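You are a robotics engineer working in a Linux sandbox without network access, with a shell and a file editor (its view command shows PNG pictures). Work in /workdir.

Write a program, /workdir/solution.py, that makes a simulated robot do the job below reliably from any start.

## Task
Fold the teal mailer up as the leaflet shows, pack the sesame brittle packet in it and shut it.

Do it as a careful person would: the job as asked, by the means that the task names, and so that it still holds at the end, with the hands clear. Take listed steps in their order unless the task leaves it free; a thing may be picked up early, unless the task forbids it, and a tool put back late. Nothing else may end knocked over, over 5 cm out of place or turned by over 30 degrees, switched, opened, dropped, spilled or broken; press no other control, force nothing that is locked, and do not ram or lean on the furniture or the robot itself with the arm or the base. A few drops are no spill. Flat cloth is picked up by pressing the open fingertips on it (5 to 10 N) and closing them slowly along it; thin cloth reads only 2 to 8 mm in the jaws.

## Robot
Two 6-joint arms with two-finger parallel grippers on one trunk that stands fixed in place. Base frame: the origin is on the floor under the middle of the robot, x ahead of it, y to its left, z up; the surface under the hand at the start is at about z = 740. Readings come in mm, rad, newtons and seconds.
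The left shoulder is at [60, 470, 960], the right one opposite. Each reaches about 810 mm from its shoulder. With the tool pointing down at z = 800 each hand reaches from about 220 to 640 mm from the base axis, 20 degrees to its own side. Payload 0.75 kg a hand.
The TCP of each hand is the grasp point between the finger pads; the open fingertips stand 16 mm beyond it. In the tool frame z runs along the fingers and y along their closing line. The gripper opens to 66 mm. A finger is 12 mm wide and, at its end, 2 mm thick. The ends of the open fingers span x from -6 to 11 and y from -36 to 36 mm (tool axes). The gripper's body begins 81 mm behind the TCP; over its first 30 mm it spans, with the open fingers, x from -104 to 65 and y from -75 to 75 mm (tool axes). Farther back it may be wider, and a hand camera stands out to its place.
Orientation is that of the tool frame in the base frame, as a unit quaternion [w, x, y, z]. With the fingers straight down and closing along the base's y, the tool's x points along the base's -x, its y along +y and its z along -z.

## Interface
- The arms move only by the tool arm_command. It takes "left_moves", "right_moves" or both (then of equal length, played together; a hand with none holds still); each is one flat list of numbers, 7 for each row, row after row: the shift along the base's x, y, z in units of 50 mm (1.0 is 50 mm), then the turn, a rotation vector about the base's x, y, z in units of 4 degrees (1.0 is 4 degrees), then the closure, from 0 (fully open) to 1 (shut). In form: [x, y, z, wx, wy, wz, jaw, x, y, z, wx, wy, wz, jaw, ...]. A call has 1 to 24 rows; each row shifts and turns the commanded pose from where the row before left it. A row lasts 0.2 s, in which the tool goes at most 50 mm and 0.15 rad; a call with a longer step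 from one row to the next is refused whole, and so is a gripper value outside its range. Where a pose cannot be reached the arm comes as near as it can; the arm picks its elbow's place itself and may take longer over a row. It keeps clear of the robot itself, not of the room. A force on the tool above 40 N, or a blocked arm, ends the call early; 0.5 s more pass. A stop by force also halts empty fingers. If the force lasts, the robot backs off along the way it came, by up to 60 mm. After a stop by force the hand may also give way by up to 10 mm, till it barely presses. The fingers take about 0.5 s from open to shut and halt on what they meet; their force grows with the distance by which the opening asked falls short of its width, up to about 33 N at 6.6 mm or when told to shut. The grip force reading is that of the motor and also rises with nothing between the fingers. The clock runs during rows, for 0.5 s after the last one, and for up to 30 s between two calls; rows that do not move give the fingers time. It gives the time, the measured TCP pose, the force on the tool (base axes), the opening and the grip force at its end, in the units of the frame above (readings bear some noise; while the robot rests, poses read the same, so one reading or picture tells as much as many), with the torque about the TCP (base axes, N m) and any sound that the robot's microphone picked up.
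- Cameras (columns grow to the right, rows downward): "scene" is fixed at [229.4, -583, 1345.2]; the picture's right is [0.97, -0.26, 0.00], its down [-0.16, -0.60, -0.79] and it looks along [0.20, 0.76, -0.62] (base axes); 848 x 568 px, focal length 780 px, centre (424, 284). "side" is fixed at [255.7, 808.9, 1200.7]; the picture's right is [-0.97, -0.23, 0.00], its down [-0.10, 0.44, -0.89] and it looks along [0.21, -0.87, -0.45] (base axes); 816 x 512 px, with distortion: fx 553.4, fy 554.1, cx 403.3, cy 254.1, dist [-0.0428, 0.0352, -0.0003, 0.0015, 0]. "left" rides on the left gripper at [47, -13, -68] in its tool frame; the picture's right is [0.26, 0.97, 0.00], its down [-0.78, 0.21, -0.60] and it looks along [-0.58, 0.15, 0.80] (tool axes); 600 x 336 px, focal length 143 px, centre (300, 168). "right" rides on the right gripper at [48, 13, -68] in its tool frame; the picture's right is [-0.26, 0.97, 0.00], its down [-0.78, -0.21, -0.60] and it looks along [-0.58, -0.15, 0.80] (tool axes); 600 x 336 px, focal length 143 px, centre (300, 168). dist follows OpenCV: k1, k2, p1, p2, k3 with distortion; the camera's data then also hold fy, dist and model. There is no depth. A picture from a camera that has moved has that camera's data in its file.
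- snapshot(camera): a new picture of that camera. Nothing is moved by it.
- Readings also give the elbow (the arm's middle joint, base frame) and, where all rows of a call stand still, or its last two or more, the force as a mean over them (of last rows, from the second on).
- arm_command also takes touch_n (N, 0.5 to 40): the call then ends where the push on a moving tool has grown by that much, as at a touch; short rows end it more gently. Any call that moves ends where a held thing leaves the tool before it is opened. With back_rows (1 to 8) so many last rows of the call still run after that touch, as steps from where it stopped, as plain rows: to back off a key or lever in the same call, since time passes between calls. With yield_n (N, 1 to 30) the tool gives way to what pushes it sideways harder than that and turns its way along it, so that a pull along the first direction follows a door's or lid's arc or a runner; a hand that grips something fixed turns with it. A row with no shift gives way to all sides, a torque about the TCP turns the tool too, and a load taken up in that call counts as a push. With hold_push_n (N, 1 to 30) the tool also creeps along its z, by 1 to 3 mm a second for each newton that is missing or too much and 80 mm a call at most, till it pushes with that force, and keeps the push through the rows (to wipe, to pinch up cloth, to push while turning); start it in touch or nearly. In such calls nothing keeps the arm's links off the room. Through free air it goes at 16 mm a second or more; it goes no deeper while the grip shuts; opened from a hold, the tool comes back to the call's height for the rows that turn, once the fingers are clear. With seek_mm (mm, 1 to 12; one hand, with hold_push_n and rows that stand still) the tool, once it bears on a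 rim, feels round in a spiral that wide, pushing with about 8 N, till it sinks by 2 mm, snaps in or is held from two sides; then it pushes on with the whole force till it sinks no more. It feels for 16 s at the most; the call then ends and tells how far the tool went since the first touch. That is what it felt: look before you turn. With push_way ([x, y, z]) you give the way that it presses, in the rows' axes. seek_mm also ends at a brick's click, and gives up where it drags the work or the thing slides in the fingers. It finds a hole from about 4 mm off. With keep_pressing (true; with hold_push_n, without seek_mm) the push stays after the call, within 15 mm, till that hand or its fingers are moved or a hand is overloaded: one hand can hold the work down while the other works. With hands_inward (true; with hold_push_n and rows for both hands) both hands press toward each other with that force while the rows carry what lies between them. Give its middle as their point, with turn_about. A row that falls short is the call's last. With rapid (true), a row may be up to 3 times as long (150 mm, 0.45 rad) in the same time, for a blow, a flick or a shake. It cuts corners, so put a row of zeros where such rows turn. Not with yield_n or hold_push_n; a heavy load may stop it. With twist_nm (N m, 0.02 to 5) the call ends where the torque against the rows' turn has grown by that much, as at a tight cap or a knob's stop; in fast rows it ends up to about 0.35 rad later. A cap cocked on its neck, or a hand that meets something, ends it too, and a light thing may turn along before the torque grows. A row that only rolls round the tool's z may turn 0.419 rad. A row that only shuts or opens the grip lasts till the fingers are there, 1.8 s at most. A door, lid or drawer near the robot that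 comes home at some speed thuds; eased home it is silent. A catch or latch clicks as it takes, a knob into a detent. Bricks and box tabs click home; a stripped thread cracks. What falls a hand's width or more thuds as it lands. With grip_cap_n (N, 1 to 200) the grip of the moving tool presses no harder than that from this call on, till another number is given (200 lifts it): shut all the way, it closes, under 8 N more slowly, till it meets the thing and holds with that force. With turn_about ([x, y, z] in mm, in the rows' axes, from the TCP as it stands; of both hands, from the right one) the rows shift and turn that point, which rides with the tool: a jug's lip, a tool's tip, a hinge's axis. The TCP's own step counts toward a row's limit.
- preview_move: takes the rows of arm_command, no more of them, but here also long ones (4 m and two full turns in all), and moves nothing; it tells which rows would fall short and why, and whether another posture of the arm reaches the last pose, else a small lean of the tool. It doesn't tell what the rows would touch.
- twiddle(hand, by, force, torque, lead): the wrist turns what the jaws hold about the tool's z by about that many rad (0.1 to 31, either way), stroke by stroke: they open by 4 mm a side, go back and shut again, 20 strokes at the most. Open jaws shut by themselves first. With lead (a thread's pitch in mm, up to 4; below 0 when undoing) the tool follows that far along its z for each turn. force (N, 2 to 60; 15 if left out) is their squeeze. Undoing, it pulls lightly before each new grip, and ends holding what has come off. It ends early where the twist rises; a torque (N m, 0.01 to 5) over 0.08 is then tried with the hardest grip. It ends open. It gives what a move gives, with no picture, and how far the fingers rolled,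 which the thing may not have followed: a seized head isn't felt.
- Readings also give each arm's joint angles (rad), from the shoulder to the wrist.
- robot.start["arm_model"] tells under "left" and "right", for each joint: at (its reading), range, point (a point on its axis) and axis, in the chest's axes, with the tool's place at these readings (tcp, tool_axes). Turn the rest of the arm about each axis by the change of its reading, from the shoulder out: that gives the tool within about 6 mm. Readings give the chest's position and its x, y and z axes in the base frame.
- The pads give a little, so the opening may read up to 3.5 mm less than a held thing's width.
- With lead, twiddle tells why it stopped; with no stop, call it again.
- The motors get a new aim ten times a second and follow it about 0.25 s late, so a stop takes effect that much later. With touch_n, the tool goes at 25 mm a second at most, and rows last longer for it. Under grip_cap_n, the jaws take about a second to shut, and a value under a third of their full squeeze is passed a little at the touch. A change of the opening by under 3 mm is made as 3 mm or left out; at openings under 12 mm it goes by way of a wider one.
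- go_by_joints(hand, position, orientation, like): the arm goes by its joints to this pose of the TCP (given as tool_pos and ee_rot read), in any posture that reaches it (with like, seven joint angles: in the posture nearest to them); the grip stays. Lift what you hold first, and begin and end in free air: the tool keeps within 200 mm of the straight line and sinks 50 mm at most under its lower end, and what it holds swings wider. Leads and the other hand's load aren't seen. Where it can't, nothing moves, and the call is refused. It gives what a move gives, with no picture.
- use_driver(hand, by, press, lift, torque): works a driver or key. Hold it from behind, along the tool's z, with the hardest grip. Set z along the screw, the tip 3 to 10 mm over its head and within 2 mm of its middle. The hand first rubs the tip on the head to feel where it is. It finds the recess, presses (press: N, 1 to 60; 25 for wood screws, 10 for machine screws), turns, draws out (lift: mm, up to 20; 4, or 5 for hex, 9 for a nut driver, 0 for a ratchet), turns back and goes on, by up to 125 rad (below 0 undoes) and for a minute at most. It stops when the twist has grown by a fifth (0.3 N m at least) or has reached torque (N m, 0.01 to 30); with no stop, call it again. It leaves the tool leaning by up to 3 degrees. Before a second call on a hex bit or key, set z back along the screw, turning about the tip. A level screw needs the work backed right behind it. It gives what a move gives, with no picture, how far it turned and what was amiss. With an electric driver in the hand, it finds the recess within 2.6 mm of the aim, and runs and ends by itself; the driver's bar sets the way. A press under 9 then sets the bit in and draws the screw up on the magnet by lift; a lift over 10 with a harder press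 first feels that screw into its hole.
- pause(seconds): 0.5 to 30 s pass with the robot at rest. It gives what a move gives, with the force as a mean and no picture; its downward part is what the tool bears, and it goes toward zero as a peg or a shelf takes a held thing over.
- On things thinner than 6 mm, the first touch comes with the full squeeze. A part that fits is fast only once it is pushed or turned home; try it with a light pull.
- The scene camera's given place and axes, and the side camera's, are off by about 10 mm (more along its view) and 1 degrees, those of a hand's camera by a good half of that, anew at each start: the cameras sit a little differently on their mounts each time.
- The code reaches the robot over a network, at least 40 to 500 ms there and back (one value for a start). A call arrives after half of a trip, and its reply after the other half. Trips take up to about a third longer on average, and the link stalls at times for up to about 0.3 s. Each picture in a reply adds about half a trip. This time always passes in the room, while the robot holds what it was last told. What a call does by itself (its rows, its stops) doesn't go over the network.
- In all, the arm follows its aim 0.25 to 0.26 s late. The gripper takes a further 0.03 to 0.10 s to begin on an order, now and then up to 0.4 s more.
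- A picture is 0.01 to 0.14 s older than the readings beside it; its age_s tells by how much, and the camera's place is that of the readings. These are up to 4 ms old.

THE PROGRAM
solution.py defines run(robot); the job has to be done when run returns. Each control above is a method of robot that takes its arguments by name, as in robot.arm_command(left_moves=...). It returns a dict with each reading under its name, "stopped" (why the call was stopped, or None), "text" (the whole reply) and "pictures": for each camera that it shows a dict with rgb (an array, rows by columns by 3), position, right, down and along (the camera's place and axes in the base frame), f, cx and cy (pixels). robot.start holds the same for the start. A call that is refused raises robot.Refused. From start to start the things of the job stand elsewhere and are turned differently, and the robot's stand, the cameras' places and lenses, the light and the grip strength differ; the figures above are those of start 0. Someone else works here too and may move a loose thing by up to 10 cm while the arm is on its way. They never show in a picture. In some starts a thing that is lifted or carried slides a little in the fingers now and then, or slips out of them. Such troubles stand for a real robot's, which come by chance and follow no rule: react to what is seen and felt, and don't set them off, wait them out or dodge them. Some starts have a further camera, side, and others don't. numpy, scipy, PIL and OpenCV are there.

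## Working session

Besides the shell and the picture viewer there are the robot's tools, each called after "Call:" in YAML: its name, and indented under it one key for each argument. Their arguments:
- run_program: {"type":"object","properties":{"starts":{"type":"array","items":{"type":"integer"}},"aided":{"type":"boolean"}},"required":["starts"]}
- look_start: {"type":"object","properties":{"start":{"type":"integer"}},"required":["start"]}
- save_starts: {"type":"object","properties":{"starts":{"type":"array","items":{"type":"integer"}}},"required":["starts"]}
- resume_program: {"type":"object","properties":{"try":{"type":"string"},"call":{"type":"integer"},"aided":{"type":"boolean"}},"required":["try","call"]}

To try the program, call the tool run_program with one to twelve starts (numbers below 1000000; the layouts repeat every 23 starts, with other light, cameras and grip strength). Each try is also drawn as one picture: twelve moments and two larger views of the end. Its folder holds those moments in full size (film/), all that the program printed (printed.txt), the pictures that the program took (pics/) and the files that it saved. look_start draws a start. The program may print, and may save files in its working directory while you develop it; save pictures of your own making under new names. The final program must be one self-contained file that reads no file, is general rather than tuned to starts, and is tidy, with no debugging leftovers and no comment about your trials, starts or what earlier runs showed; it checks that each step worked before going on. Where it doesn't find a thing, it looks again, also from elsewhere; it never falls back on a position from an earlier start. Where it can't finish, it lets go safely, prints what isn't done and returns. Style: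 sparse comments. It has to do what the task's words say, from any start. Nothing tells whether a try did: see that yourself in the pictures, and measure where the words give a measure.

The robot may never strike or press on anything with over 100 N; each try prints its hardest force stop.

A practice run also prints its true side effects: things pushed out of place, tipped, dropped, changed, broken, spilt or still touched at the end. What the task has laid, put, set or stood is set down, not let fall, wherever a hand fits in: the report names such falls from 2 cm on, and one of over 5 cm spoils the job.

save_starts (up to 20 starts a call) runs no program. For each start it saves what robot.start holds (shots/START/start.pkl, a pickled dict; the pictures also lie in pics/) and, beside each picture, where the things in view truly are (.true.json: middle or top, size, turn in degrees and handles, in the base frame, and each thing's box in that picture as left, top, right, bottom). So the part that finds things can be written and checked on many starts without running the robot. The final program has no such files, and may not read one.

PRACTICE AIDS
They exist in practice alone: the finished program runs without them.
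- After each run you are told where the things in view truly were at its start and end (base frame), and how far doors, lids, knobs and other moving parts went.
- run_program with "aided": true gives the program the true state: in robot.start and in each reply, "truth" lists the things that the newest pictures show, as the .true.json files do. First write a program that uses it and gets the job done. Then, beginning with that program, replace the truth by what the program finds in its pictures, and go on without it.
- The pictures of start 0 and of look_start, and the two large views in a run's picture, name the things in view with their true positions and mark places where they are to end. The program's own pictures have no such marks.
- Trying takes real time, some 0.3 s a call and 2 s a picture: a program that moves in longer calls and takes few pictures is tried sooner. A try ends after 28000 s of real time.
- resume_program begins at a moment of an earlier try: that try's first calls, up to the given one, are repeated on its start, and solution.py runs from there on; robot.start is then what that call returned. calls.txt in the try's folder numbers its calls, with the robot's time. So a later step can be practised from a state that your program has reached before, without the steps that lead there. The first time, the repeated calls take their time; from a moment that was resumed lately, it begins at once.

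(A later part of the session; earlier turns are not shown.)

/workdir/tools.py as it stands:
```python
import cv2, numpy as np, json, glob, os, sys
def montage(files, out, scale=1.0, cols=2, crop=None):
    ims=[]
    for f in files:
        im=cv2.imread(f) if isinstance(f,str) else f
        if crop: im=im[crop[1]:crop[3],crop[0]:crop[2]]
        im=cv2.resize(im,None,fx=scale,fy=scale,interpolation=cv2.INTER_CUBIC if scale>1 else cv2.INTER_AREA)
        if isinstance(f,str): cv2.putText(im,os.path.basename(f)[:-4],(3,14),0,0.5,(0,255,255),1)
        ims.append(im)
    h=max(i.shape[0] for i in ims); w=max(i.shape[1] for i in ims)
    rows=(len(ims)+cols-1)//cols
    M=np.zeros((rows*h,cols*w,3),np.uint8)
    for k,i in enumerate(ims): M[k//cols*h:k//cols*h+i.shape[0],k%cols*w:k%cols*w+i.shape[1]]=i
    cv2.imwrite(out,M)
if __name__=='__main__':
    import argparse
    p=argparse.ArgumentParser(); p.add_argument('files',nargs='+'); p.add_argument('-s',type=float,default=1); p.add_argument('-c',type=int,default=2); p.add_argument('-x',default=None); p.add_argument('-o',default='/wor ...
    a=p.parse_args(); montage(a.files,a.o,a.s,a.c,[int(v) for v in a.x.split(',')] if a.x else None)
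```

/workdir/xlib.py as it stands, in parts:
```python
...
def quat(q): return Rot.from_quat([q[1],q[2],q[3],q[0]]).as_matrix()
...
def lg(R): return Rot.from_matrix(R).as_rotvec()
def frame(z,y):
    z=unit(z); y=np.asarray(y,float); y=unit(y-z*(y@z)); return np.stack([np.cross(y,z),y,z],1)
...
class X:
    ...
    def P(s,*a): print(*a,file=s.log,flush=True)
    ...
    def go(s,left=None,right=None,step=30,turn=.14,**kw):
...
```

Call:
run_program:
  starts: [0]
  aided: true

```text
start 0: the program ran to its end; ended at 43 s after 42 calls; force stops 0; side effects: none; picture: runs/004_start0/film.png
truly, at the start (base frame, mm): teal mailer middle [397.0, 117.0, 741.0], turned -4.0 degrees; sesame brittle packet middle [501.0, -177.0, 753.0], turned 75.0 degrees; teal mailer inside top [397.0, 121.0, 743.0], turned -4.0 degrees; teal mailer back wall middle [403.0, 198.0, 741.0], turned to -0.0 degrees (shut 90.0, open 0.0); teal mailer left back ear middle [297.0, 204.0, 741.0], turned to 0.0 degrees (shut 90.0, open 0.0); teal mailer left lid wing middle [316.0, 284.0, 741.0], turned to 0.0 degrees (shut 90.0, open 0.0); teal mailer lid middle [409.0, 276.0, 741.0], turned to -0.0 degrees (shut 90.0, open 0.0); teal mailer left outer wall middle [285.0, 126.0, 741.0], turned to -0.0 degrees (shut 90.0, open 0.0); teal mailer left wall top middle [255.0, 128.0, 741.0], turned to -0.0 degrees (shut 90.0, open 0.0); teal mailer tuck flap middle [415.0, 351.0, 741.0], turned to -0.0 degrees (shut 90.0, open 0.0); teal mailer right lid wing middle [502.0, 270.0, 741.0], turned to 0.0 degrees (shut 90.0, open 0.0); teal mailer left inner wall middle [226.0, 130.0, 741.0], turned to -0.0 degrees (shut 90.0, open 0.0); teal mailer right back ear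 middle [509.0, 188.0, 741.0], turned to 0.0 degrees (shut 90.0, open 0.0); teal mailer left front ear middle [285.0, 46.0, 741.0], turned to -0.0 degrees (shut 90.0, open 0.0); teal mailer front wall middle [391.0, 37.0, 741.0], turned to 0.0 degrees (shut 90.0, open 0.0); teal mailer right outer wall middle [509.0, 109.0, 741.0], turned to -0.0 degrees (shut 90.0, open 0.0)
truly, at the end (base frame, mm): teal mailer middle [397.0, 117.0, 741.0], turned -4.0 degrees; sesame brittle packet middle [501.0, -177.0, 753.0], turned 75.0 degrees; teal mailer inside top [397.0, 121.0, 743.0], turned -4.0 degrees; teal mailer front wall middle [391.0, 37.0, 741.0], turned to 0.0 degrees (shut 90.0, open 0.0); teal mailer left front ear middle [285.0, 46.0, 741.0], turned to -0.0 degrees (shut 90.0, open 0.0); teal mailer right front ear middle [497.0, 30.0, 741.0], turned to -0.0 degrees (shut 90.0, open 0.0); filter lever middle [336.0, -310.0, 749.0], turned -120.0 degrees; carbon cartridge middle [445.0, -315.0, 776.0], turned 90.0 degrees; teal mailer left outer wall middle [285.0, 126.0, 741.0], turned to -0.0 degrees (shut 90.0, open 0.0); teal mailer left wall top middle [255.0, 128.0, 741.0], turned to -0.0 degrees (shut 90.0, open 0.0); teal mailer left inner wall middle [226.0, 130.0, 741.0], turned to -0.0 degrees (shut 90.0, open 0.0); teal mailer right outer wall middle [509.0, 109.0, 741.0], turned to -0.0 degrees (shut 90.0, open 0.0); teal mailer right wall top middle [539.0, 107.0, 741.0], turned to 0.0 degrees (shut 90.0, open 0.0); rubber seal middle [375.0, -400.0, 746.0], turned 90.0 degrees; teal mailer back wall middle [403.0, 198.0, 741.0], turned to -0.0 degrees (shut 90.0, open 0.0); teal mailer right inner wall middle [568.0, 104.0, 741.0], turned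 to 0.0 degrees (shut 90.0, open 0.0)
truly, parts that move: teal mailer back wall turns from 90 (shut) to 0 (open) degrees: -0 at the start, -0 to -0 on the way, -0 at the end; teal mailer left back ear turns from 90 (shut) to 0 (open) degrees: 0 at the start, 0 to 0 on the way, 0 at the end; teal mailer left lid wing turns from 90 (shut) to 0 (open) degrees: 0 at the start, 0 to 0 on the way, 0 at the end; teal mailer lid turns from 90 (shut) to 0 (open) degrees: -0 at the start, -0 to -0 on the way, -0 at the end; teal mailer left outer wall turns from 90 (shut) to 0 (open) degrees: -0 at the start, -0 to -0 on the way, -0 at the end; teal mailer left wall top turns from 90 (shut) to 0 (open) degrees: -0 at the start, -0 to -0 on the way, -0 at the end; teal mailer tuck flap turns from 90 (shut) to 0 (open) degrees: -0 at the start, -0 to -0 on the way, -0 at the end; teal mailer right lid wing turns from 90 (shut) to 0 (open) degrees: 0 at the start, 0 to 0 on the way, 0 at the end
```

```bash
cd /workdir; R=$(ls -d runs/* | tail -1); cat $R/log.txt; python3 tools.py $(ls $R/pics/*scene.png | tail -4| head -3) -s 1.5 -c 3 -x 250,0,620,480
```

```text
  l cmd [ 380.  420. 1100.] err [ 3.9 -2.  -6.3] rot [-0.1  1.4  0. ] F [ 0.1 -1.2 -5.7] op 66.1
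  r cmd [ 288.3 -360.5 1087.9] err [2.4 5.1 0.5] rot [-1.1  0.2  1.2] F [7.4 6.4 3.2] op 33.1
[0.7, -0.089, 0.0, 1.674, -0.339, 1.981, 2.438]
  r cmd [ 288.3 -360.5 1087.9] err [2.  3.7 0.1] rot [-1.6  0.2  0.9] F [8.1 5.6 2.6] op 0.0
[0.698, -0.089, 0.0, 1.677, -0.342, 1.984, 2.443]
  r cmd [ 288.3 -360.5 1087.9] err [1.7 2.3 0.5] rot [0.  0.2 0.3] F [4.4 5.  2.5] op 0.0
[0.682, -0.099, 0.0, 1.679, -0.323, 1.976, 0.871]
  r cmd [ 400. -200.  900.] err [-5.2 -5.3  2.9] rot [-0.1  0.3 -0. ] F [-8.3 -5.8 -0.9] op 0.0
  r cmd [ 400. -199.  900.] err [-3.5 -4.6  2. ] rot [ 0.1  0.3 -0. ] F [-8.4 -6.5 -1.1] op 0.0
  r cmd [ 400. -198.  900.] err [-3.2 -5.3  2.2] rot [ 0.1  0.2 -0. ] F [-7.5 -6.4 -0.2] op 0.0
  r cmd [ 400. -197.  900.] err [-2.6 -4.5  2.3] rot [ 0.2  0.1 -0.1] F [-7.5 -8.4 -2. ] op 0.0
  r cmd [ 400. -196.  900.] err [-2.3 -4.8  2.5] rot [ 0.2  0.1 -0.1] F [-8.7 -7.2 -1.7] op 0.0
  r cmd [ 400. -195.  900.] err [-2.8 -5.   2.1] rot [ 0.2  0.1 -0.1] F [-8.8 -7.1 -0.9] op 0.0
  r cmd [ 400. -194.  900.] err [-2.5 -4.8  1.6] rot [ 0.2  0.2 -0.1] F [-8.7 -6.6 -1.4] op 0.0
  r cmd [ 400. -194.  900.] err [-2.3 -4.6  1.7] rot [ 0.2  0.1 -0.1] F [-7.  -6.8 -0.9] op 0.0
  r cmd [ 400. -194.  900.] err [-2.3 -4.4  1.8] rot [ 0.2  0.1 -0.1] F [-5.5 -5.6 -0.9] op 0.0
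  r cmd [ 400. -194.  900.] err [-2.2 -4.3  1.8] rot [ 0.2  0.1 -0.1] F [-5.8 -4.5 -1.1] op 0.0
  r cmd [ 350. -100.  780.] err [-2.6 -6.8  1.8] rot [-0.1  0.3 -0.1] F [-6.4 -8.1  3.3] op 0.0
  r cmd [ 350. -100.  776.] err [-2.8 -5.7  1.4] rot [-0.1  0.3 -0.1] F [-5.4 -7.4  2.7] op 0.0
  r cmd [ 350. -100.  772.] err [-2.9 -5.   2.4] rot [-0.1  0.2 -0.1] F [-5.2 -7.   2.9] op 0.0
  r cmd [ 350. -100.  768.] err [-2.5 -4.5  2.4] rot [ 0.   0.2 -0.1] F [-3.6 -5.8  3. ] op 0.0
  r cmd [ 350. -100.  764.] err [-2.4 -4.2  3.4] rot [ 0.1  0.1 -0.1] F [-4.  -3.7  3.6] op 0.0
  r cmd [ 350. -100.  760.] err [-1.6 -3.6  4.1] rot [ 0.3 -0.1 -0.1] F [-0.8 -1.2  3.4] op 0.0
  r cmd [ 350. -100.  756.] err [-1.8 -4.   3.3] rot [ 0.2 -0.  -0.1] F [-1.4 -3.   2.8] op 0.0
  r cmd [ 350. -100.  752.] err [-1.8 -3.9  3.4] rot [ 0.2 -0.  -0.1] F [-2.1 -3.6  3.8] op 0.0
  r cmd [ 350. -100.  748.] err [-1.8 -3.6  4.3] rot [ 0.2 -0.  -0.1] F [-1.6 -3.4  6.2] op 0.0
  r cmd [ 350. -100.  744.] err [-1.6 -3.6  8.3] rot [ 0.2 -0.1 -0.1] F [-4.2 -6.7 12.3] op 0.0
  r cmd [ 350. -100.  740.] err [-1.5 -3.6 12.3] rot [ 0.3 -0.1 -0.1] F [-5.1 -9.8 20.6] op 0.0
  r cmd [ 350. -100.  736.] err [-1.4 -3.6 16.3] rot [ 0.3 -0.1 -0.1] F [ -9.1 -12.8  27.5] op 0.0
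  r cmd [ 350. -100.  732.] err [-1.3 -3.6 20.3] rot [ 0.3 -0.2 -0.1] F [ -8.8 -13.9  35.3] op 0.0
  r cmd [ 350. -100.  732.] err [-1.1 -3.6 20.3] rot [ 0.3 -0.2 -0.1] F [ -9.6 -14.7  35.3] op 0.0
  r cmd [ 350. -100.  732.] err [-1.2 -3.6 20.3] rot [ 0.3 -0.2 -0.1] F [ -9.8 -13.8  35.8] op 0.0
  r cmd [ 350. -100.  737.] err [-1.3 -3.5 15.2] rot [ 0.3 -0.2 -0.1] F [-13.9 -16.5  26.5] op 0.0
  r cmd [ 350. -100.  742.] err [-1.4 -3.6 10.2] rot [ 0.3 -0.1 -0.1] F [ -9.3 -12.2  18.8] op 0.0
  r cmd [ 350. -100.  747.] err [-1.5 -3.6  5.3] rot [ 0.3 -0.1 -0.1] F [-6.4 -7.7 10.2] op 0.0
  r cmd [ 350. -100.  752.] err [-1.7 -3.7  0.2] rot [ 0.2 -0.1 -0.1] F [-2.  -2.1  2.4] op 0.0
  r cmd [ 350. -100.  757.] err [-3.1 -5.5 -4.6] rot [-0.2  0.3 -0.1] F [-1.  -1.8 -1.6] op 0.0
  r cmd [ 350. -100.  762.] err [-4.1 -6.6 -9.8] rot [-0.6  0.6 -0.1] F [ 1.6  1.2 -3.6] op 0.0
  r cmd [ 350. -100.  767.] err [ -5.5  -8.3 -14.5] rot [-1.1  1.  -0.1] F [ 2.2  2.  -5.9] op 0.0
  r cmd [ 350. -100.  772.] err [ -5.8  -8.4 -14.7] rot [-1.1  1.1 -0.1] F [ 2.   2.4 -6.3] op 0.0
```

View /workdir/tmp/m.png

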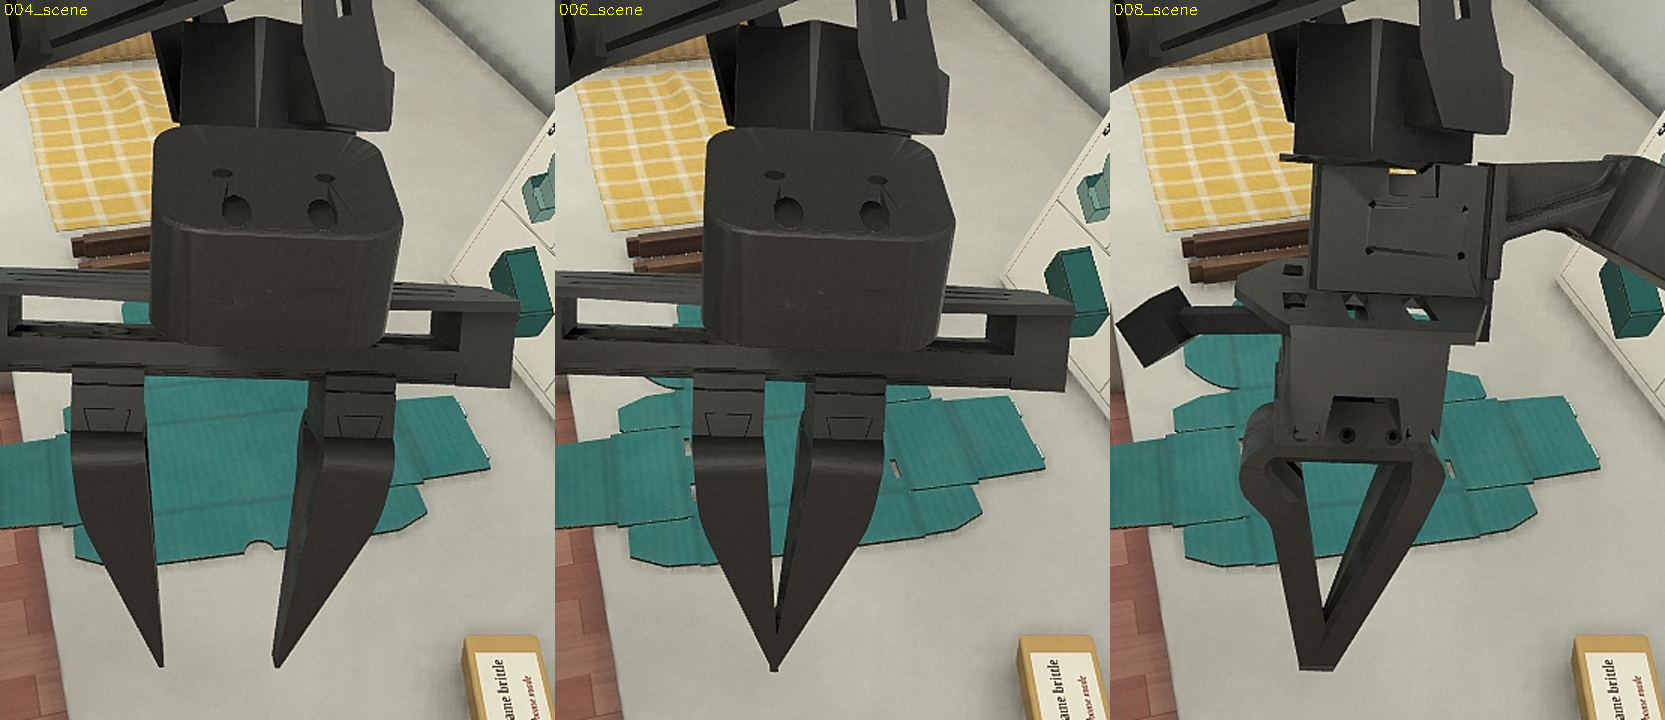

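```bash
cd /workdir; cat > kin.py <<'EOF'
import numpy as np
from scipy.spatial.transform import Rotation as Rot
J6=[0,1,3,4,5,6]
def skew(a): return np.array([[0,-a[2],a[1]],[a[2],0,-a[0]],[-a[1],a[0],0]])
class Arm:
    def __init__(s,start,h):
        m=start['arm_model'][h]; c=np.array([0,0,960.])
        s.q0=np.array(m['at'])[J6]; s.lim=np.array(m['range'])[J6]; s.pt=np.array(m['point'])[J6]+c
        a=np.array(m['axis'])[J6]; s.ax=a/np.linalg.norm(a,axis=1)[:,None]
        s.p0=np.array(m['tcp'])+c; s.R0=Rot.from_matrix(np.array(m['tool_axes']).T).as_matrix()
        s.K=[skew(a) for a in s.ax]
    def fk(s,q,jac=False):
        R=np.eye(3);t=np.zeros(3);A=[];P=[]
        for i in range(6):
            A.append(R@s.ax[i]);P.append(R@s.pt[i]+t)
            d=q[i]-s.q0[i];r=np.eye(3)+np.sin(d)*s.K[i]+(1-np.cos(d))*s.K[i]@s.K[i]
            t=t+R@(s.pt[i]-r@s.pt[i]);R=R@r
        p=R@s.p0+t
        if not jac: return p,R@s.R0
        A=np.array(A);P=np.array(P)
        return p,R@s.R0,np.vstack([np.cross(A,p-P).T,A.T]),P
    def ik(s,p,R,q):
        q=np.array(q,float)
        for _ in range(60):
            p1,R1,J,_=s.fk(q,True); e=np.r_[p-p1,200*Rot.from_matrix(R@R1.T).as_rotvec()]; J=J*np.r_[1,1,1,200,200,200][:,None]
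            if np.abs(e).max()<.01: break
            d=np.linalg.solve(J.T@J+4*np.eye(6),J.T@e); q=np.clip(q+d*min(1,.3/np.abs(d).max()),s.lim[:,0],s.lim[:,1])
        return q,np.linalg.norm(e)
EOF
cat > solution.py <<'EOF'
import sys; sys.path.insert(0,'/workdir')
from xlib import *
from kin import *
def run(robot):
    x=X(robot); rng=np.random.default_rng(0); data=[]
    A={h:Arm(robot.start,h) for h in H}
    for h,sg in (('right',1),('left',-1)):
      o='left' if h=='right' else 'right'
      x.go(**{o:[([330,sg*380,1050],frame([0,0,-1],[0,1,0]))]})
      for k in range(7):
        tilt=rng.uniform(.1,.8); az=sg*rng.uniform(.3,1.6)
        z=[np.sin(tilt)*np.cos(az),np.sin(tilt)*np.sin(az),-np.cos(tilt)]
        ro=az+rng.uniform(-1.3,1.3)
        R=frame(z,[-np.sin(ro),np.cos(ro),0]); p=np.array([rng.uniform(330,470),rng.uniform(-60,60),rng.uniform(800,880)])
        q=np.array(x.last[h+'_joint angles'])[J6]
        q,e=A[h].ik(p,R,q)
        if e>1: continue
        for i in range(7):
            if i: q=q+rng.choice([-1,1],6)*np.array([.025,.04,.04,.06,.06,.06])*(1 if i%2 else 1)
            if i%2==0 and i: q=2*qq-(q0) if False else q0
            if i==0: q0=q.copy()
            qq=q
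            p,R=A[h].fk(q)
            if p[2]<780 or A[h].ik(p,R,q)[1]>1: continue
            x.go(**{h:[(p,R,0)]},step=15 if i else 40,turn=.05 if i else .14)
            r1=x.last
            pic=None
            if i%2==0:
                x.go(**{h:[(None,)]*2}); pic=robot.snapshot(camera=h)['pictures'][h]
            data.append((h,x.p[h].copy(),x.R[h].copy(),r1,x.last,pic))
    pickle.dump((robot.start,data),open('data.pkl','wb'))
EOF
```

```text
(no output)
```

Call:
run_program:
  starts: [19]

```text
start 19: the program ran to its end; ended at 218 s after 211 calls; force stops 0; side effects: none; picture: runs/005_start19/film.png
truly, at the start (base frame, mm): teal mailer middle [420.0, -13.0, 741.0], turned 4.0 degrees; sesame brittle packet middle [466.0, -183.0, 753.0], turned -156.0 degrees; teal mailer inside top [420.0, -9.0, 743.0], turned 4.0 degrees; pleated sleeve middle [505.0, -400.0, 782.0], turned 90.0 degrees; carbon cartridge middle [395.0, -365.0, 776.0], turned 90.0 degrees; teal mailer left lid wing middle [315.0, 141.0, 741.0], turned to 0.0 degrees (shut 90.0, open 0.0); teal mailer left back ear middle [309.0, 59.0, 741.0], turned to 0.0 degrees (shut 90.0, open 0.0); teal mailer lid middle [409.0, 146.0, 741.0], turned to -0.0 degrees (shut 90.0, open 0.0); teal mailer back wall middle [414.0, 67.0, 741.0], turned to -0.0 degrees (shut 90.0, open 0.0); teal mailer tuck flap middle [404.0, 221.0, 741.0], turned to -0.0 degrees (shut 90.0, open 0.0); teal mailer left outer wall middle [308.0, -21.0, 741.0], turned to -0.0 degrees (shut 90.0, open 0.0); teal mailer left wall top middle [278.0, -23.0, 741.0], turned to 0.0 degrees (shut 90.0, open 0.0); teal mailer left inner wall middle [249.0, -25.0, 741.0], turned to 0.0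 degrees (shut 90.0, open 0.0); teal mailer right lid wing middle [502.0, 154.0, 741.0], turned to 0.0 degrees (shut 90.0, open 0.0); teal mailer right back ear middle [520.0, 73.0, 741.0], turned to 0.0 degrees (shut 90.0, open 0.0); filter lever middle [286.0, -360.0, 749.0], turned -120.0 degrees
truly, at the end (base frame, mm): teal mailer middle [420.0, -13.0, 741.0], turned 4.0 degrees; sesame brittle packet middle [466.0, -183.0, 753.0], turned -156.0 degrees; teal mailer inside top [420.0, -9.0, 743.0], turned 4.0 degrees; teal mailer left back ear middle [309.0, 59.0, 741.0], turned to 0.0 degrees (shut 90.0, open 0.0); teal mailer left outer wall middle [308.0, -21.0, 741.0], turned to -0.0 degrees (shut 90.0, open 0.0); teal mailer back wall middle [414.0, 67.0, 741.0], turned to -0.0 degrees (shut 90.0, open 0.0); teal mailer left wall top middle [278.0, -23.0, 741.0], turned to 0.0 degrees (shut 90.0, open 0.0); teal mailer left inner wall middle [249.0, -25.0, 741.0], turned to 0.0 degrees (shut 90.0, open 0.0); teal mailer left lid wing middle [315.0, 141.0, 741.0], turned to 0.0 degrees (shut 90.0, open 0.0); teal mailer lid middle [409.0, 146.0, 741.0], turned to -0.0 degrees (shut 90.0, open 0.0); teal mailer left front ear middle [320.0, -99.0, 741.0], turned to -0.0 degrees (shut 90.0, open 0.0); teal mailer front wall middle [426.0, -93.0, 741.0], turned to 0.0 degrees (shut 90.0, open 0.0); teal mailer right back ear middle [520.0, 73.0, 741.0], turned to 0.0 degrees (shut 90.0, open 0.0); teal mailer right outer wall middle [532.0, -5.0, 741.0], turned to -0.0 degrees (shut 90.0, open 0.0); teal mailer right lid wing middle [502.0, 154.0, 741.0], turned to 0.0 degrees (shut 90.0, open 0.0); teal mailer tuck flap middle [404.0, 221.0, 741.0], turned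 to -0.0 degrees (shut 90.0, open 0.0)
truly, parts that move: teal mailer left lid wing turns from 90 (shut) to 0 (open) degrees: 0 at the start, 0 to 0 on the way, 0 at the end; teal mailer left back ear turns from 90 (shut) to 0 (open) degrees: 0 at the start, 0 to 0 on the way, 0 at the end; teal mailer lid turns from 90 (shut) to 0 (open) degrees: -0 at the start, -0 to -0 on the way, -0 at the end; teal mailer back wall turns from 90 (shut) to 0 (open) degrees: -0 at the start, -0 to -0 on the way, -0 at the end; teal mailer tuck flap turns from 90 (shut) to 0 (open) degrees: -0 at the start, -0 to -0 on the way, -0 at the end; teal mailer left outer wall turns from 90 (shut) to 0 (open) degrees: -0 at the start, -0 to -0 on the way, -0 at the end; teal mailer left wall top turns from 90 (shut) to 0 (open) degrees: 0 at the start, 0 to 0 on the way, 0 at the end; teal mailer left inner wall turns from 90 (shut) to 0 (open) degrees: 0 at the start, 0 to 0 on the way, 0 at the end
```

```bash
cd /workdir; cat > tmp/fr.py <<'EOF'
import sys; sys.path.insert(0,'/workdir')
from xlib import *
from kin import *
st,data=pickle.load(open('runs/005_start19/data.pkl','rb'))
A={h:Arm(st,h) for h in H}; prev={}
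np.set_printoptions(precision=0,suppress=True,formatter={'float':lambda v:'%4.0f'%v})
for n,(h,p,R,r1,r2,pic) in enumerate(data):
    qm=np.array(r1[h+'_joint angles'])[J6]
    pf,Rf=A[h].fk(qm)
    qc,_=A[h].ik(p,R,qm); q1,_=A[h].ik(np.array(r1[h+'_tool_pos']),quat(r1[h+'_ee_rot']),qm); q2,_=A[h].ik(np.array(r2[h+'_tool_pos']),quat(r2[h+'_ee_rot']),qm)
    d=qc-prev.get(h,qc); prev[h]=qc
    if n%49<21: print(h[0],'fk %.1f'%np.linalg.norm(pf-r1[h+'_tool_pos']),'d',np.clip(d*1000,-99,99),'e',(q1-qc)*1000,(q2-q1)*1000 if pic else '', qc.round(2).tolist() if n%7==0 else '')
EOF
python3 tmp/fr.py
```

```text
r fk 0.5 d [   0    0    0    0    0    0] e [   4   -9   14  -15   20   20] [   2    4   -7   -5    2    2] [1.17, 0.58, 1.45, -0.43, 0.67, 1.93]
r fk 0.3 d [  25   40   40   60   60   60] e [   4   -7   -7  -26   15   20]  
r fk 0.4 d [ -25  -40  -40  -60  -60  -60] e [   9   32    4  -20   26   24] [  -0   -1    0   -0   -6   -1] 
r fk 0.7 d [ -25   40   40  -60   60   60] e [   9   -7   -2  -24    8   23]  
r fk 0.9 d [  25  -40  -40   60  -60  -60] e [   2   34   10  -19   21   17] [   0   -1   -0   -3   -0    2] 
r fk 1.0 d [ -25  -40  -40  -60  -60  -60] e [   9   40    7  -30   22   34]  
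r fk 0.5 d [  25   40   40   60   60   60] e [   7   -0   -6  -30   14   28] [   0    1    0    5    1    1] 
r fk 0.7 d [ -99   99  -99   99   27  -99] e [  -7   -6   14   38    8  -30] [   0    2   -5   -1    5   -5] [0.89, 0.8, 1.12, -0.08, 0.7, -1.11]
r fk 0.9 d [  25   40   40  -60   60  -60] e [ -11   -6   -8   34   16  -27]  
r fk 0.8 d [ -25  -40  -40   60  -60   60] e [  -6   33   15   35   15  -36] [  -0   -0   -1    0   -0   -0] 
r fk 0.8 d [ -25  -40   40   60  -60   60] e [  -6   44  -10   33   26  -42]  
r fk 1.0 d [  25   40  -40  -60   60  -60] e [ -11    3   14   38    9  -31] [   1   -0   -1   -3    1    1] 
r fk 0.3 d [  25   40   40  -60   60  -60] e [ -11   -8   -1   34    7  -30]  
r fk 0.2 d [ -25  -40  -40   60  -60   60] e [  -7   31   -1   34   30  -39] [  -1   -0   -1    5   -3   -5] 
r fk 0.7 d [  99   99  -99   99   99  -15] e [ -11   -8   23   17   -2  -22] [   1    1   -5    2    6   -1] [1.02, 0.96, 0.89, 0.06, 1.15, -1.12]
r fk 0.7 d [  25  -40   40  -60   60  -60] e [ -13   34    3   26    4  -15]  
r fk 1.0 d [ -25   40  -40   60  -60   60] e [  -4   -5   12   15   18  -17] [  -1    2   -6    2    2    1] 
r fk 0.3 d [  25  -40   40  -60   60  -60] e [ -11   35  -13   24   17  -14]  
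r fk 0.4 d [ -25   40  -40   60  -60   60] e [  -5   -1    5   17   24  -18] [  -0    0   -0    0   -2   -0] 
r fk 0.6 d [  25  -40   40   60  -60  -60] e [ -11   38    1   18   15  -16]  
r fk 0.6 d [ -25   40  -40  -60   60   60] e [  -6   -1   16   22    3  -17] [   1    1  -11   -5   10    5] 
l fk 0.4 d [   0    0    0    0    0    0] e [ -10  -17   29   77   17  -76] [  -0    5   -5   15   -4  -15] [0.85, 0.8, 1.34, 0.25, 0.3, -0.63]
l fk 0.5 d [ -25   40  -40   60  -60   60] e [  -5  -14   27  101   13 -110]  
l fk 0.5 d [  25  -40   40  -60   60  -60] e [ -10   27    8   85   12  -84] [  -0   -0    0    0    3   -2] 
l fk 0.8 d [  -0   -0   -0    0   -0   -0] e [ -10   26    8   85   15  -85] [  -0   -1    1    0    0   -1] 
l fk 0.9 d [  25  -40   40   60   60   60] e [ -11   31    4   66   11  -69]  
l fk 0.3 d [ -25   40  -40  -60  -60  -60] e [  -7  -10   15   85   26  -83] [  -1    1   -2    2    1   -3] 
l fk 0.8 d [  99   76  -99  -99   99   99] e [   6  -15   36  -33  -11   20] [   1    2   -3   -1    2    3] 
l fk 0.8 d [  25   40   40   60   60  -60] e [   5  -13   14  -27   -4   20]  [1.1, 0.91, 0.96, -0.27, 1.05, 1.95]
l fk 0.2 d [ -25  -40  -40  -60  -60   60] e [   8   25   33  -21   -1   14] [  -0    1   -4   -3    2    5] 
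l fk 0.3 d [  25   40   40   60   60   60] e [   7  -12   22  -31   -7   20]  
l fk 0.4 d [ -25  -40  -40  -60  -60  -60] e [  15   25   23  -30   10   31] [  -1   -0   -1    1   -1   -2] 
l fk 0.7 d [ -25  -40   40  -60   60  -60] e [  12   30   15  -18   -7   24]  
l fk 0.3 d [  25   40  -40   60  -60   60] e [   7   -9   22  -31    9   18] [   0    0   -1   -0   -2    1] 
l fk 0.7 d [ -99  -99   99   99  -99  -99] e [  25   25   -4 -325   -7  368] [  -1   -1   -1    6    3    5] 
l fk 0.9 d [  25  -40  -40  -62  -60   62] e [  15   26    9 -593    5  646]  [0.84, 0.57, 1.7, 0.58, 0.05, 0.29]
l fk 0.8 d [ -25   40   40   62   60  -62] e [  23  -13   -5 -325   -4  372] [   0   -0    1  -19   -1   21] 
l fk 0.7 d [ -25   40  -40  -61  -60   61] e [  18  -15   11 -456    2  504]  
l fk 0.5 d [  25  -40   40   61   60  -61] e [  18   23   -6 -359   -7  408] [  -1   -1    2   43    4  -43] 
l fk 0.3 d [ -25  -40  -40   59  -60  -59] e [  22   27    7 -663    2  712]  
l fk 0.4 d [  25   40   40  -59   60   59] e [  21  -13   -5 -320   -7  369] [   1    0   -0  -28    3   32] 
l fk 0.2 d [  39   71  -99  -99   99  -99] e [   8  -17   18   -4  -13   54] [   1    0   -1   -2    2   -2] 
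```

```bash
cd /workdir; cat > tmp/fr.py <<'EOF'
import sys; sys.path.insert(0,'/workdir')
from xlib import *
from kin import *
st,data=pickle.load(open('runs/005_start19/data.pkl','rb'))
A={h:Arm(st,h) for h in H}; prev={}
np.set_printoptions(precision=1,suppress=True,formatter={'float':lambda v:'%5.1f'%v})
for hh in H:
  rows=[];Y=[]
  for n,(h,p,R,r1,r2,pic) in enumerate(data):
    if h!=hh: continue
    qm=np.array(r1[h+'_joint angles'])[J6]
    qc,_=A[h].ik(p,R,qm)
    d=qc-prev.get(h,qc); prev[h]=qc
    if np.abs(d).min()<.01 or np.abs(d).max()>.1: continue
    _,_,J,P=A[h].fk(qm,True); W=np.r_[1,1,1,200,200,200][:,None]; Jw=J*W
    e=np.r_[np.array(r2[h+'_tool_pos'])-p,200*lg(quat(r2[h+'_ee_rot'])@R.T)]
    ax=J[3:].T; g=np.array([0,0,-1.])
    com=[(P[1]+P[2])/2,(P[2]+P[4])/2,P[4]+R[:,2]*90-R[:,0]*12]; ms=[.8,.9,1.0]
    tau=np.array([sum(m*9.81*ax[j]@np.cross(c-P[j],g)/1000 for k,(m,c) in enumerate(zip(ms,com)) if j<=(1,3,5)[k]) for j in range(6)])
    M=np.hstack([np.vstack([R,np.zeros((3,3))]),np.eye(6),Jw*np.sign(d)/1000,(Jw*tau/1000)[:,1:]])
    rows.append(M);Y.append(e)
  M=np.vstack(rows);Y=np.concatenate(Y)
  s=np.linalg.solve(M.T@M+.01*np.eye(M.shape[1]),M.T@Y)
  print(hh,len(rows),'d',s[:3],'b',s[3:9],'\n db',s[9:15],'g',s[15:],'rms',(Y-M@s).reshape(-1,6).std(0),Y.reshape(-1,6).std(0))
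  print(quat(st[hh+'_ee_rot'])@s[:3])
EOF
python3 tmp/fr.py; grep -v "^  [lr] cmd" runs/005_start19/log.txt | sort | uniq -c | cut -c1-250
```

```text
left 40 d [ -0.1  -0.7  -0.5] b [ -6.2   2.4  10.9  -2.4   0.0   5.2] 
 db [ -2.6 -18.8  -6.1  -3.4  -2.2  -2.6] g [  5.1  -7.2 -31.0  13.8   2.0] rms [  1.1   1.8   1.2   1.9   1.4   3.5] [  2.2   3.1  10.6   3.3   3.2   3.6]
[  0.1  -0.7   0.5]
right 42 d [  0.8   0.2  -4.2] b [  2.3   1.4   5.8   1.9   0.3   0.4] 
 db [ -2.3 -19.2  -6.1  -2.4  -4.5  -3.0] g [  3.1   1.8 -18.7  -4.5   5.0] rms [  0.7   0.9   2.3   1.2   2.3   1.4] [  2.6   2.6  12.3   3.8   4.0   1.5]
[ -0.8   0.2   4.2]
      1   > ["left hand out of reach, approached as far as the arm can: row 6 (row 6: the arm can't take that pose from this posture; short by 6.0 mm and 0.035 rad)"]
```

```bash
cd /workdir; cat > tmp/fr.py <<'EOF'
import sys; sys.path.insert(0,'/workdir')
from xlib import *
from kin import *
st,data=pickle.load(open('runs/005_start19/data.pkl','rb'))
A={h:Arm(st,h) for h in H}; prev={}
np.set_printoptions(precision=1,suppress=True,formatter={'float':lambda v:'%5.1f'%v})
db=np.array([2.4,19,6,3,3,3])/1000;G=[]
for n,(h,p,R,r1,r2,pic) in enumerate(data):
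    qm=np.array(r1[h+'_joint angles'])[J6]
    qc,_=A[h].ik(p,R,qm)
    d=qc-prev.get(h,qc); prev[h]=qc
    if np.abs(d).max()>.1 or not G or G[-1][0]!=h: G.append((h,[],[],[],R,p));continue
    if np.abs(d).min()<.01: continue
    p1,R1=A[h].fk(qc-db*np.sign(d))
    G[-1][1].append(np.r_[np.array(r2[h+'_tool_pos'])-p1,1000*lg(quat(r2[h+'_ee_rot'])@R1.T)]);G[-1][2].append(qc)
    q2,_=A[h].ik(np.array(r2[h+'_tool_pos']),quat(r2[h+'_ee_rot']),qm);G[-1][3].append((q2-qc+db*np.sign(d))*1000)
for h,E,Q,Eq,R,p in G:
    if E: print(h[0],np.mean(E,0),np.std(E,0)[:3],'q',np.mean(Q,0),'eq',np.mean(Eq,0))
EOF
python3 tmp/fr.py
```

```text
r [ -1.3  -3.4  -8.8 -27.9  -3.7  -9.6] [  0.7   0.8   2.7] q [  1.2   0.6   1.5  -0.4   0.7   1.9] eq [  6.7  15.1   0.9 -24.4  16.7  24.6]
r [ -2.5  -4.9 -12.3 -17.5  34.7   8.2] [  0.7   0.6   3.9] q [  0.9   0.8   1.1  -0.1   0.7  -1.1] eq [ -8.7  16.1   0.7  35.0  16.9 -35.0]
r [ -1.9  -5.7 -10.7 -19.0  31.9   1.8] [  0.5   0.6   1.7] q [  1.0   0.9   0.9   0.1   1.2  -1.2] eq [ -8.5  17.1   1.3  19.8  15.2 -15.3]
r [ -1.6  -4.6 -11.6 -11.2  27.7   3.3] [  0.6   0.3   2.3] q [  0.9   0.7   1.2   0.3   1.0  -0.8] eq [ -8.6  15.0  11.0  19.9   5.2 -18.1]
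r [ -3.1  -5.9 -13.0 -26.8  41.2   4.2] [  0.6   0.6   2.2] q [  0.8   1.0   0.8   0.2   1.2  -1.8] eq [ -7.4  32.5 -22.1  12.4  38.9  -7.7]
r [ -3.1  -6.0 -10.0 -17.9  35.5   6.0] [  0.6   0.4   0.7] q [  0.9   0.7   1.4  -0.0   0.7  -1.1] eq [ -9.7  13.9   2.5  33.5  19.1 -35.3]
r [ -2.2  -4.5 -12.6 -15.9  10.6  -2.3] [  0.5   0.7   2.2] q [  0.8   0.8   1.1   0.3   1.0   0.4] eq [ -1.5   7.5  25.2  -1.9 -13.9  -2.5]
l [ -4.8   4.8 -10.8  10.4  31.9 -15.8] [  0.6   0.3   0.3] q [  0.9   0.8   1.3   0.3   0.3  -0.6] eq [ -8.3   8.3  12.8  84.8  16.5 -87.6]
l [ -3.5   4.2 -10.5  28.5  -6.5   4.2] [  0.7   1.0   1.6] q [  1.1   0.9   0.9  -0.3   1.0   2.0] eq [  8.8   7.8  20.6 -26.5  -0.1  21.8]
l [ -6.5  -1.4  -6.0   6.9  24.8  36.9] [  0.7   0.6   0.8] q [  0.8   0.6   1.7   0.6   0.1   0.2] eq [ 19.9   6.0   2.3 -453.4  -0.4 503.5]
l [ -5.5  -1.0  -5.5  12.9  11.1  37.5] [  0.3   0.3   0.3] q [  0.9   0.7   1.3   0.2   1.0  -0.0] eq [ 11.8   4.6   9.3  -8.6  -5.9  53.0]
l [ -5.9   0.5  -5.9   6.0   7.8  35.4] [  0.4   0.5   0.3] q [  1.1   0.7   1.4  -0.1   0.6   0.4] eq [ 13.7   6.9   7.0 -24.2   0.7  67.1]
l [ -4.8  -0.5  -4.5   1.3  -0.0  28.3] [  0.4   0.5   0.8] q [  1.2   0.6   1.5  -0.5   0.7   0.8] eq [ 13.8   9.8  -0.7 -18.9  10.3  54.1]
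l [ -5.2  -0.4  -3.4  -1.1  12.3  33.6] [  0.3   0.6   0.8] q [  1.0   0.5   1.8  -0.5   0.2   0.8] eq [ 16.4   4.0   4.1 -89.6  11.9 135.2]
```

```bash
cd /workdir; cat > xlib.py <<'EOF'
import numpy as np, cv2, pickle
from scipy.spatial.transform import Rotation as Rot
from kin import *
np.set_printoptions(precision=1,suppress=True,linewidth=200)
def unit(v): v=np.asarray(v,float); return v/np.linalg.norm(v)
def quat(q): return Rot.from_quat([q[1],q[2],q[3],q[0]]).as_matrix()
def rv(v): return Rot.from_rotvec(v).as_matrix()
def lg(R): return Rot.from_matrix(R).as_rotvec()
def frame(z,y):
    z=unit(z); y=np.asarray(y,float); y=unit(y-z*(y@z)); return np.stack([np.cross(y,z),y,z],1)
H=('left','right'); D=np.radians
TIP=np.array([5.5,0,16.])
DB=np.array([2.4,19,6,3,3,3])/1000
class Hand:
    def __init__(s,start,h):
        s.h=h; s.a=Arm(start,h); s.tip=TIP.copy()
        s.read(start); s.cp=np.array(start[h+'_tool_pos']); s.cR=quat(start[h+'_ee_rot'])
        s.q=s.qm.copy(); s.s=np.zeros(6); s.b=np.zeros(6); s.db=DB.copy(); s.j=float(start[h+'_opening']<33); s.qd=s.q.copy()
    def read(s,r):
        s.mp=np.array(r[s.h+'_tool_pos']); s.mR=quat(r[s.h+'_ee_rot'])
        s.qm,_=s.a.ik(s.mp,s.mR,np.array(r[s.h+'_joint angles'])[J6]); s.F=np.array(r[s.h+'_wrist_force'])
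    def at(s): return s.mp+s.mR@s.tip
    def goal(s):
        p,R=s.a.fk(s.q); return p+R@s.tip,R
    def path(s,way,step,turn):
        p,R=s.goal(); j=s.j; q=s.q; out=[]
        for w in way:
            w=list(w)+[None]*3
            p1=p if w[0] is None else np.asarray(w[0],float); R1=R if w[1] is None else w[1]; j1=j if w[2] is None else w[2]
            a=lg(R1@R.T); d=np.linalg.norm(p1-p)+20*np.linalg.norm(a)
            n=max(1,int(np.ceil(d/step)),int(np.ceil(np.linalg.norm(a)/turn)))
            for k in range(1,n+1):
                Rk=rv(a*k/n)@R; q,e=s.a.ik(p+(p1-p)*k/n-Rk@s.tip,Rk,q)
                if e>1: raise Exception(f'unreachable {s.h} {p1} {e} {q}')
                out.append((q,j1))
            p,R,j=p1,R1,j1
        return out
    def row(s,q,j):
        p,R=s.a.fk(q+s.b+s.db*s.s); r=[*((p-s.cp)/50),*(lg(R@s.cR.T)/D(4)),j]; s.cp,s.cR,s.j=p,R,j; return r
class X:
    def __init__(s,robot):
        s.r=robot; s.last=robot.start; s.log=open('log.txt','w'); s.truth={}
        s.H={h:Hand(robot.start,h) for h in H}; s.L,s.R=s.H['left'],s.H['right']
        s.upd(robot.start); s.n=0; s.calls=0; s.quiet=False
    def upd(s,r):
        for t in r.get('truth',[]): s.truth[t['name'].replace('teal mailer ','')]=t
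    def P(s,*a): print(*a,file=s.log,flush=True)
    def play(s,paths,learn=False,**kw):
        n=max(len(v) for v in paths.values()); rows={}; moved={}
        for h,P in paths.items():
            a=s.H[h]; P=P+[P[-1]]*(n-len(P)); Q=[a.q]+[p[0] for p in P]; dq=np.diff(Q,axis=0)
            sg=lambda k: np.where(np.abs(dq[min(k,n-1)])>3e-4,np.sign(dq[min(k,n-1)]),a.s)
            a.s=sg(0); R=[a.row(a.q,a.j)]; run=np.zeros(6)
            for k in range(n):
                new=sg(k); run=np.where(new==a.s,run,0)+np.abs(dq[k]); a.s=new; R.append(a.row(*P[k]))
            a.q=Q[-1]; moved[h]=run>.004; rows[h]=R
            if max(np.linalg.norm(r[:3]) for r in R)>1 or max(np.linalg.norm(r[3:6]) for r in R)>.15/D(4):
                s.P('LONG ROW')
        for i in range(0,n+1,24):
            r=s.r.arm_command(**{h+'_moves':[float(x) for row in rows[h][i:i+24] for x in row] for h in rows},**kw); s.last=r; s.calls+=1
            if r['stopped']: s.P('STOP',r['stopped']); raise Exception('stop')
            ex=[l for l in r['text'].split('\n') if not l.startswith(('left_','right_','time','chest','left joints','right joints'))]
            if ex: s.P('  >',ex)
        for a in s.H.values(): a.read(r)
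        for h in paths:
            a=s.H[h]; p,R=a.goal()
            if not s.quiet: s.P(' ',s.calls,h[0],'to',p,'err',a.at()-p,'rot',np.degrees(lg(a.mR@R.T)),'F',a.F,'eq',1000*(a.qm-a.q))
            if learn: a.b+=np.where(moved[h],a.q-a.qm,0)
        return r
    def go(s,left=None,right=None,step=24,turn=.1,learn=False,**kw):
        return s.play({h:s.H[h].path(w,step,turn) for h,w in zip(H,(left,right)) if w},learn,**kw)
    def fix(s,h,n=3,tol=.7):
        a=s.H[h]; q=a.q.copy()
        for i in range(n):
            if np.linalg.norm(a.at()-a.goal()[0])<tol: break
            a.q=a.qm.copy(); s.play({h:[(q,a.j)]*2}); a.b+=.7*(q-a.qm)
    def snap(s,c):
        r=s.r.snapshot(camera=c); s.upd(r); s.n+=1; s.calls+=1
        pickle.dump((r,s.last),open(f'snap{s.n:03d}_{c}.pkl','wb'))
        return r['pictures'][c]
    def ang(s): return {k:v['now'] for k,v in s.truth.items() if 'now' in v and abs(v['now'])>.9}, s.truth['teal mailer']['centre'],s.truth['teal mailer']['yaw']
EOF
cat > solution.py <<'EOF'
import sys; sys.path.insert(0,'/workdir')
from xlib import *
def run(robot):
    x=X(robot); m=x.truth['teal mailer']; M=rv([0,0,D(m['yaw'])]); c=np.array([*m['centre'][:2],740.])
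    W=lambda *p: c+M@np.array(p,float)
    RL=M@frame([0,-.5,-1],[1,0,0]); RR=M@frame([0,1,-1],[-1,0,0])
    x.go(left=[(W(0,150,150),RL,1)],right=[(W(-35,-140,150),RR,1)],learn=True)
    x.go(left=[(W(0,25,20),)],right=[(W(-35,-125,20),)],learn=True)
    x.fix('left');x.fix('right')
    x.go(left=[(W(0,25,-8),)],right=[(W(-35,-125,-6),)],step=6)
    x.snap('scene');x.snap('right');x.snap('left')
    z0=x.R.at()[2]-740
    x.go(right=[(W(-35,-104,z0-1),)],step=4)
    x.snap('scene');x.snap('right'); x.P(x.ang())
    x.go(right=[(W(-35,-100,z0+10),)],step=3)
    x.snap('scene');x.snap('right'); x.P(x.ang())
    for a in (45,90,120,150):
        pts=[(W(-35,-54-40*np.cos(D(t))-3*np.sin(D(t)),z0+40*np.sin(D(t))-3*np.cos(D(t))),) for t in range(15,a+1,15)]
        x.go(right=pts,step=8); x.snap('scene'); x.P(a,x.ang())
        x.go(right=pts[::-1],step=8); x.snap('scene'); x.P('back',x.ang())
    robot.pause(seconds=20); x.snap('scene'); x.P('back',x.ang())
EOF
```

```text
(no output)
```

Call:
run_program:
  starts: [19]
  aided: true

```text
start 19: the program ran to its end; ended at 70 s after 35 calls; force stops 0; side effects: gift mailer is still touched; picture: runs/006_start19/film.png
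truly, at the start (base frame, mm): teal mailer middle [420.0, -13.0, 741.0], turned 4.0 degrees; sesame brittle packet middle [466.0, -183.0, 753.0], turned -156.0 degrees; teal mailer inside top [420.0, -9.0, 743.0], turned 4.0 degrees; pleated sleeve middle [505.0, -400.0, 782.0], turned 90.0 degrees; carbon cartridge middle [395.0, -365.0, 776.0], turned 90.0 degrees; teal mailer left lid wing middle [315.0, 141.0, 741.0], turned to 0.0 degrees (shut 90.0, open 0.0); teal mailer left back ear middle [309.0, 59.0, 741.0], turned to 0.0 degrees (shut 90.0, open 0.0); teal mailer lid middle [409.0, 146.0, 741.0], turned to -0.0 degrees (shut 90.0, open 0.0); teal mailer back wall middle [414.0, 67.0, 741.0], turned to -0.0 degrees (shut 90.0, open 0.0); teal mailer tuck flap middle [404.0, 221.0, 741.0], turned to -0.0 degrees (shut 90.0, open 0.0); teal mailer left outer wall middle [308.0, -21.0, 741.0], turned to -0.0 degrees (shut 90.0, open 0.0); teal mailer left wall top middle [278.0, -23.0, 741.0], turned to 0.0 degrees (shut 90.0, open 0.0); teal mailer left inner wall middle [249.0, -25.0, 741.0], turned to 0.0 degrees (shut 90.0, open 0.0); teal mailer right lid wing middle [502.0, 154.0, 741.0], turned to 0.0 degrees (shut 90.0, open 0.0); teal mailer right back ear middle [520.0, 73.0, 741.0], turned to 0.0 degrees (shut 90.0, open 0.0); filter lever middle [286.0, -360.0, 749.0], turned -120.0 degrees
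truly, at the end (base frame, mm): teal mailer middle [424.0, -18.0, 741.0], turned 4.0 degrees; sesame brittle packet middle [466.0, -183.0, 753.0], turned -156.0 degrees; teal mailer inside top [424.0, -14.0, 743.0], turned 4.0 degrees; teal mailer front wall middle [430.0, -98.0, 741.0], turned to -0.0 degrees (shut 90.0, open 0.0); teal mailer back wall middle [418.0, 63.0, 742.0], turned to 0.0 degrees (shut 90.0, open 0.0); teal mailer left front ear middle [324.0, -104.0, 742.0], turned to 0.0 degrees (shut 90.0, open 0.0); teal mailer right outer wall middle [536.0, -10.0, 741.0], turned to 0.0 degrees (shut 90.0, open 0.0); teal mailer right back ear middle [524.0, 69.0, 742.0], turned to 0.0 degrees (shut 90.0, open 0.0); teal mailer left outer wall middle [312.0, -26.0, 741.0], turned to 0.0 degrees (shut 90.0, open 0.0); teal mailer left back ear middle [313.0, 53.0, 742.0], turned to 0.0 degrees (shut 90.0, open 0.0); teal mailer lid middle [413.0, 141.0, 742.0], turned to -0.0 degrees (shut 90.0, open 0.0); teal mailer left wall top middle [282.0, -28.0, 742.0], turned to -0.0 degrees (shut 90.0, open 0.0); teal mailer right wall top middle [566.0, -8.0, 742.0], turned to -0.0 degrees (shut 90.0, open 0.0); teal mailer right front ear middle [535.0, -89.0, 742.0], turned to 0.0 degrees (shut 90.0, open 0.0); teal mailer right lid wing middle [506.0, 149.0, 742.0], turned to -0.0 degrees (shut 90.0, open 0.0); teal mailer left inner wall middle [253.0, -30.0, 742.0], turned to -0.0 degrees (shut 90.0, open 0.0)
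truly, parts that move: teal mailer left lid wing turns from 90 (shut) to 0 (open) degrees: 0 at the start, 0 to 0 on the way, -0 at the end; teal mailer left back ear turns from 90 (shut) to 0 (open) degrees: 0 at the start, 0 to 0 on the way, 0 at the end; teal mailer lid turns from 90 (shut) to 0 (open) degrees: -0 at the start, -0 to -0 on the way, -0 at the end; teal mailer back wall turns from 90 (shut) to 0 (open) degrees: -0 at the start, -0 to 0.1 on the way, 0 at the end; teal mailer tuck flap turns from 90 (shut) to 0 (open) degrees: -0 at the start, -0 to -0 on the way, -0 at the end; teal mailer left outer wall turns from 90 (shut) to 0 (open) degrees: -0 at the start, -0 to -0 on the way, 0 at the end; teal mailer left wall top turns from 90 (shut) to 0 (open) degrees: 0 at the start, 0 to 0 on the way, -0 at the end; teal mailer left inner wall turns from 90 (shut) to 0 (open) degrees: 0 at the start, 0 to 0 on the way, -0 at the end
```

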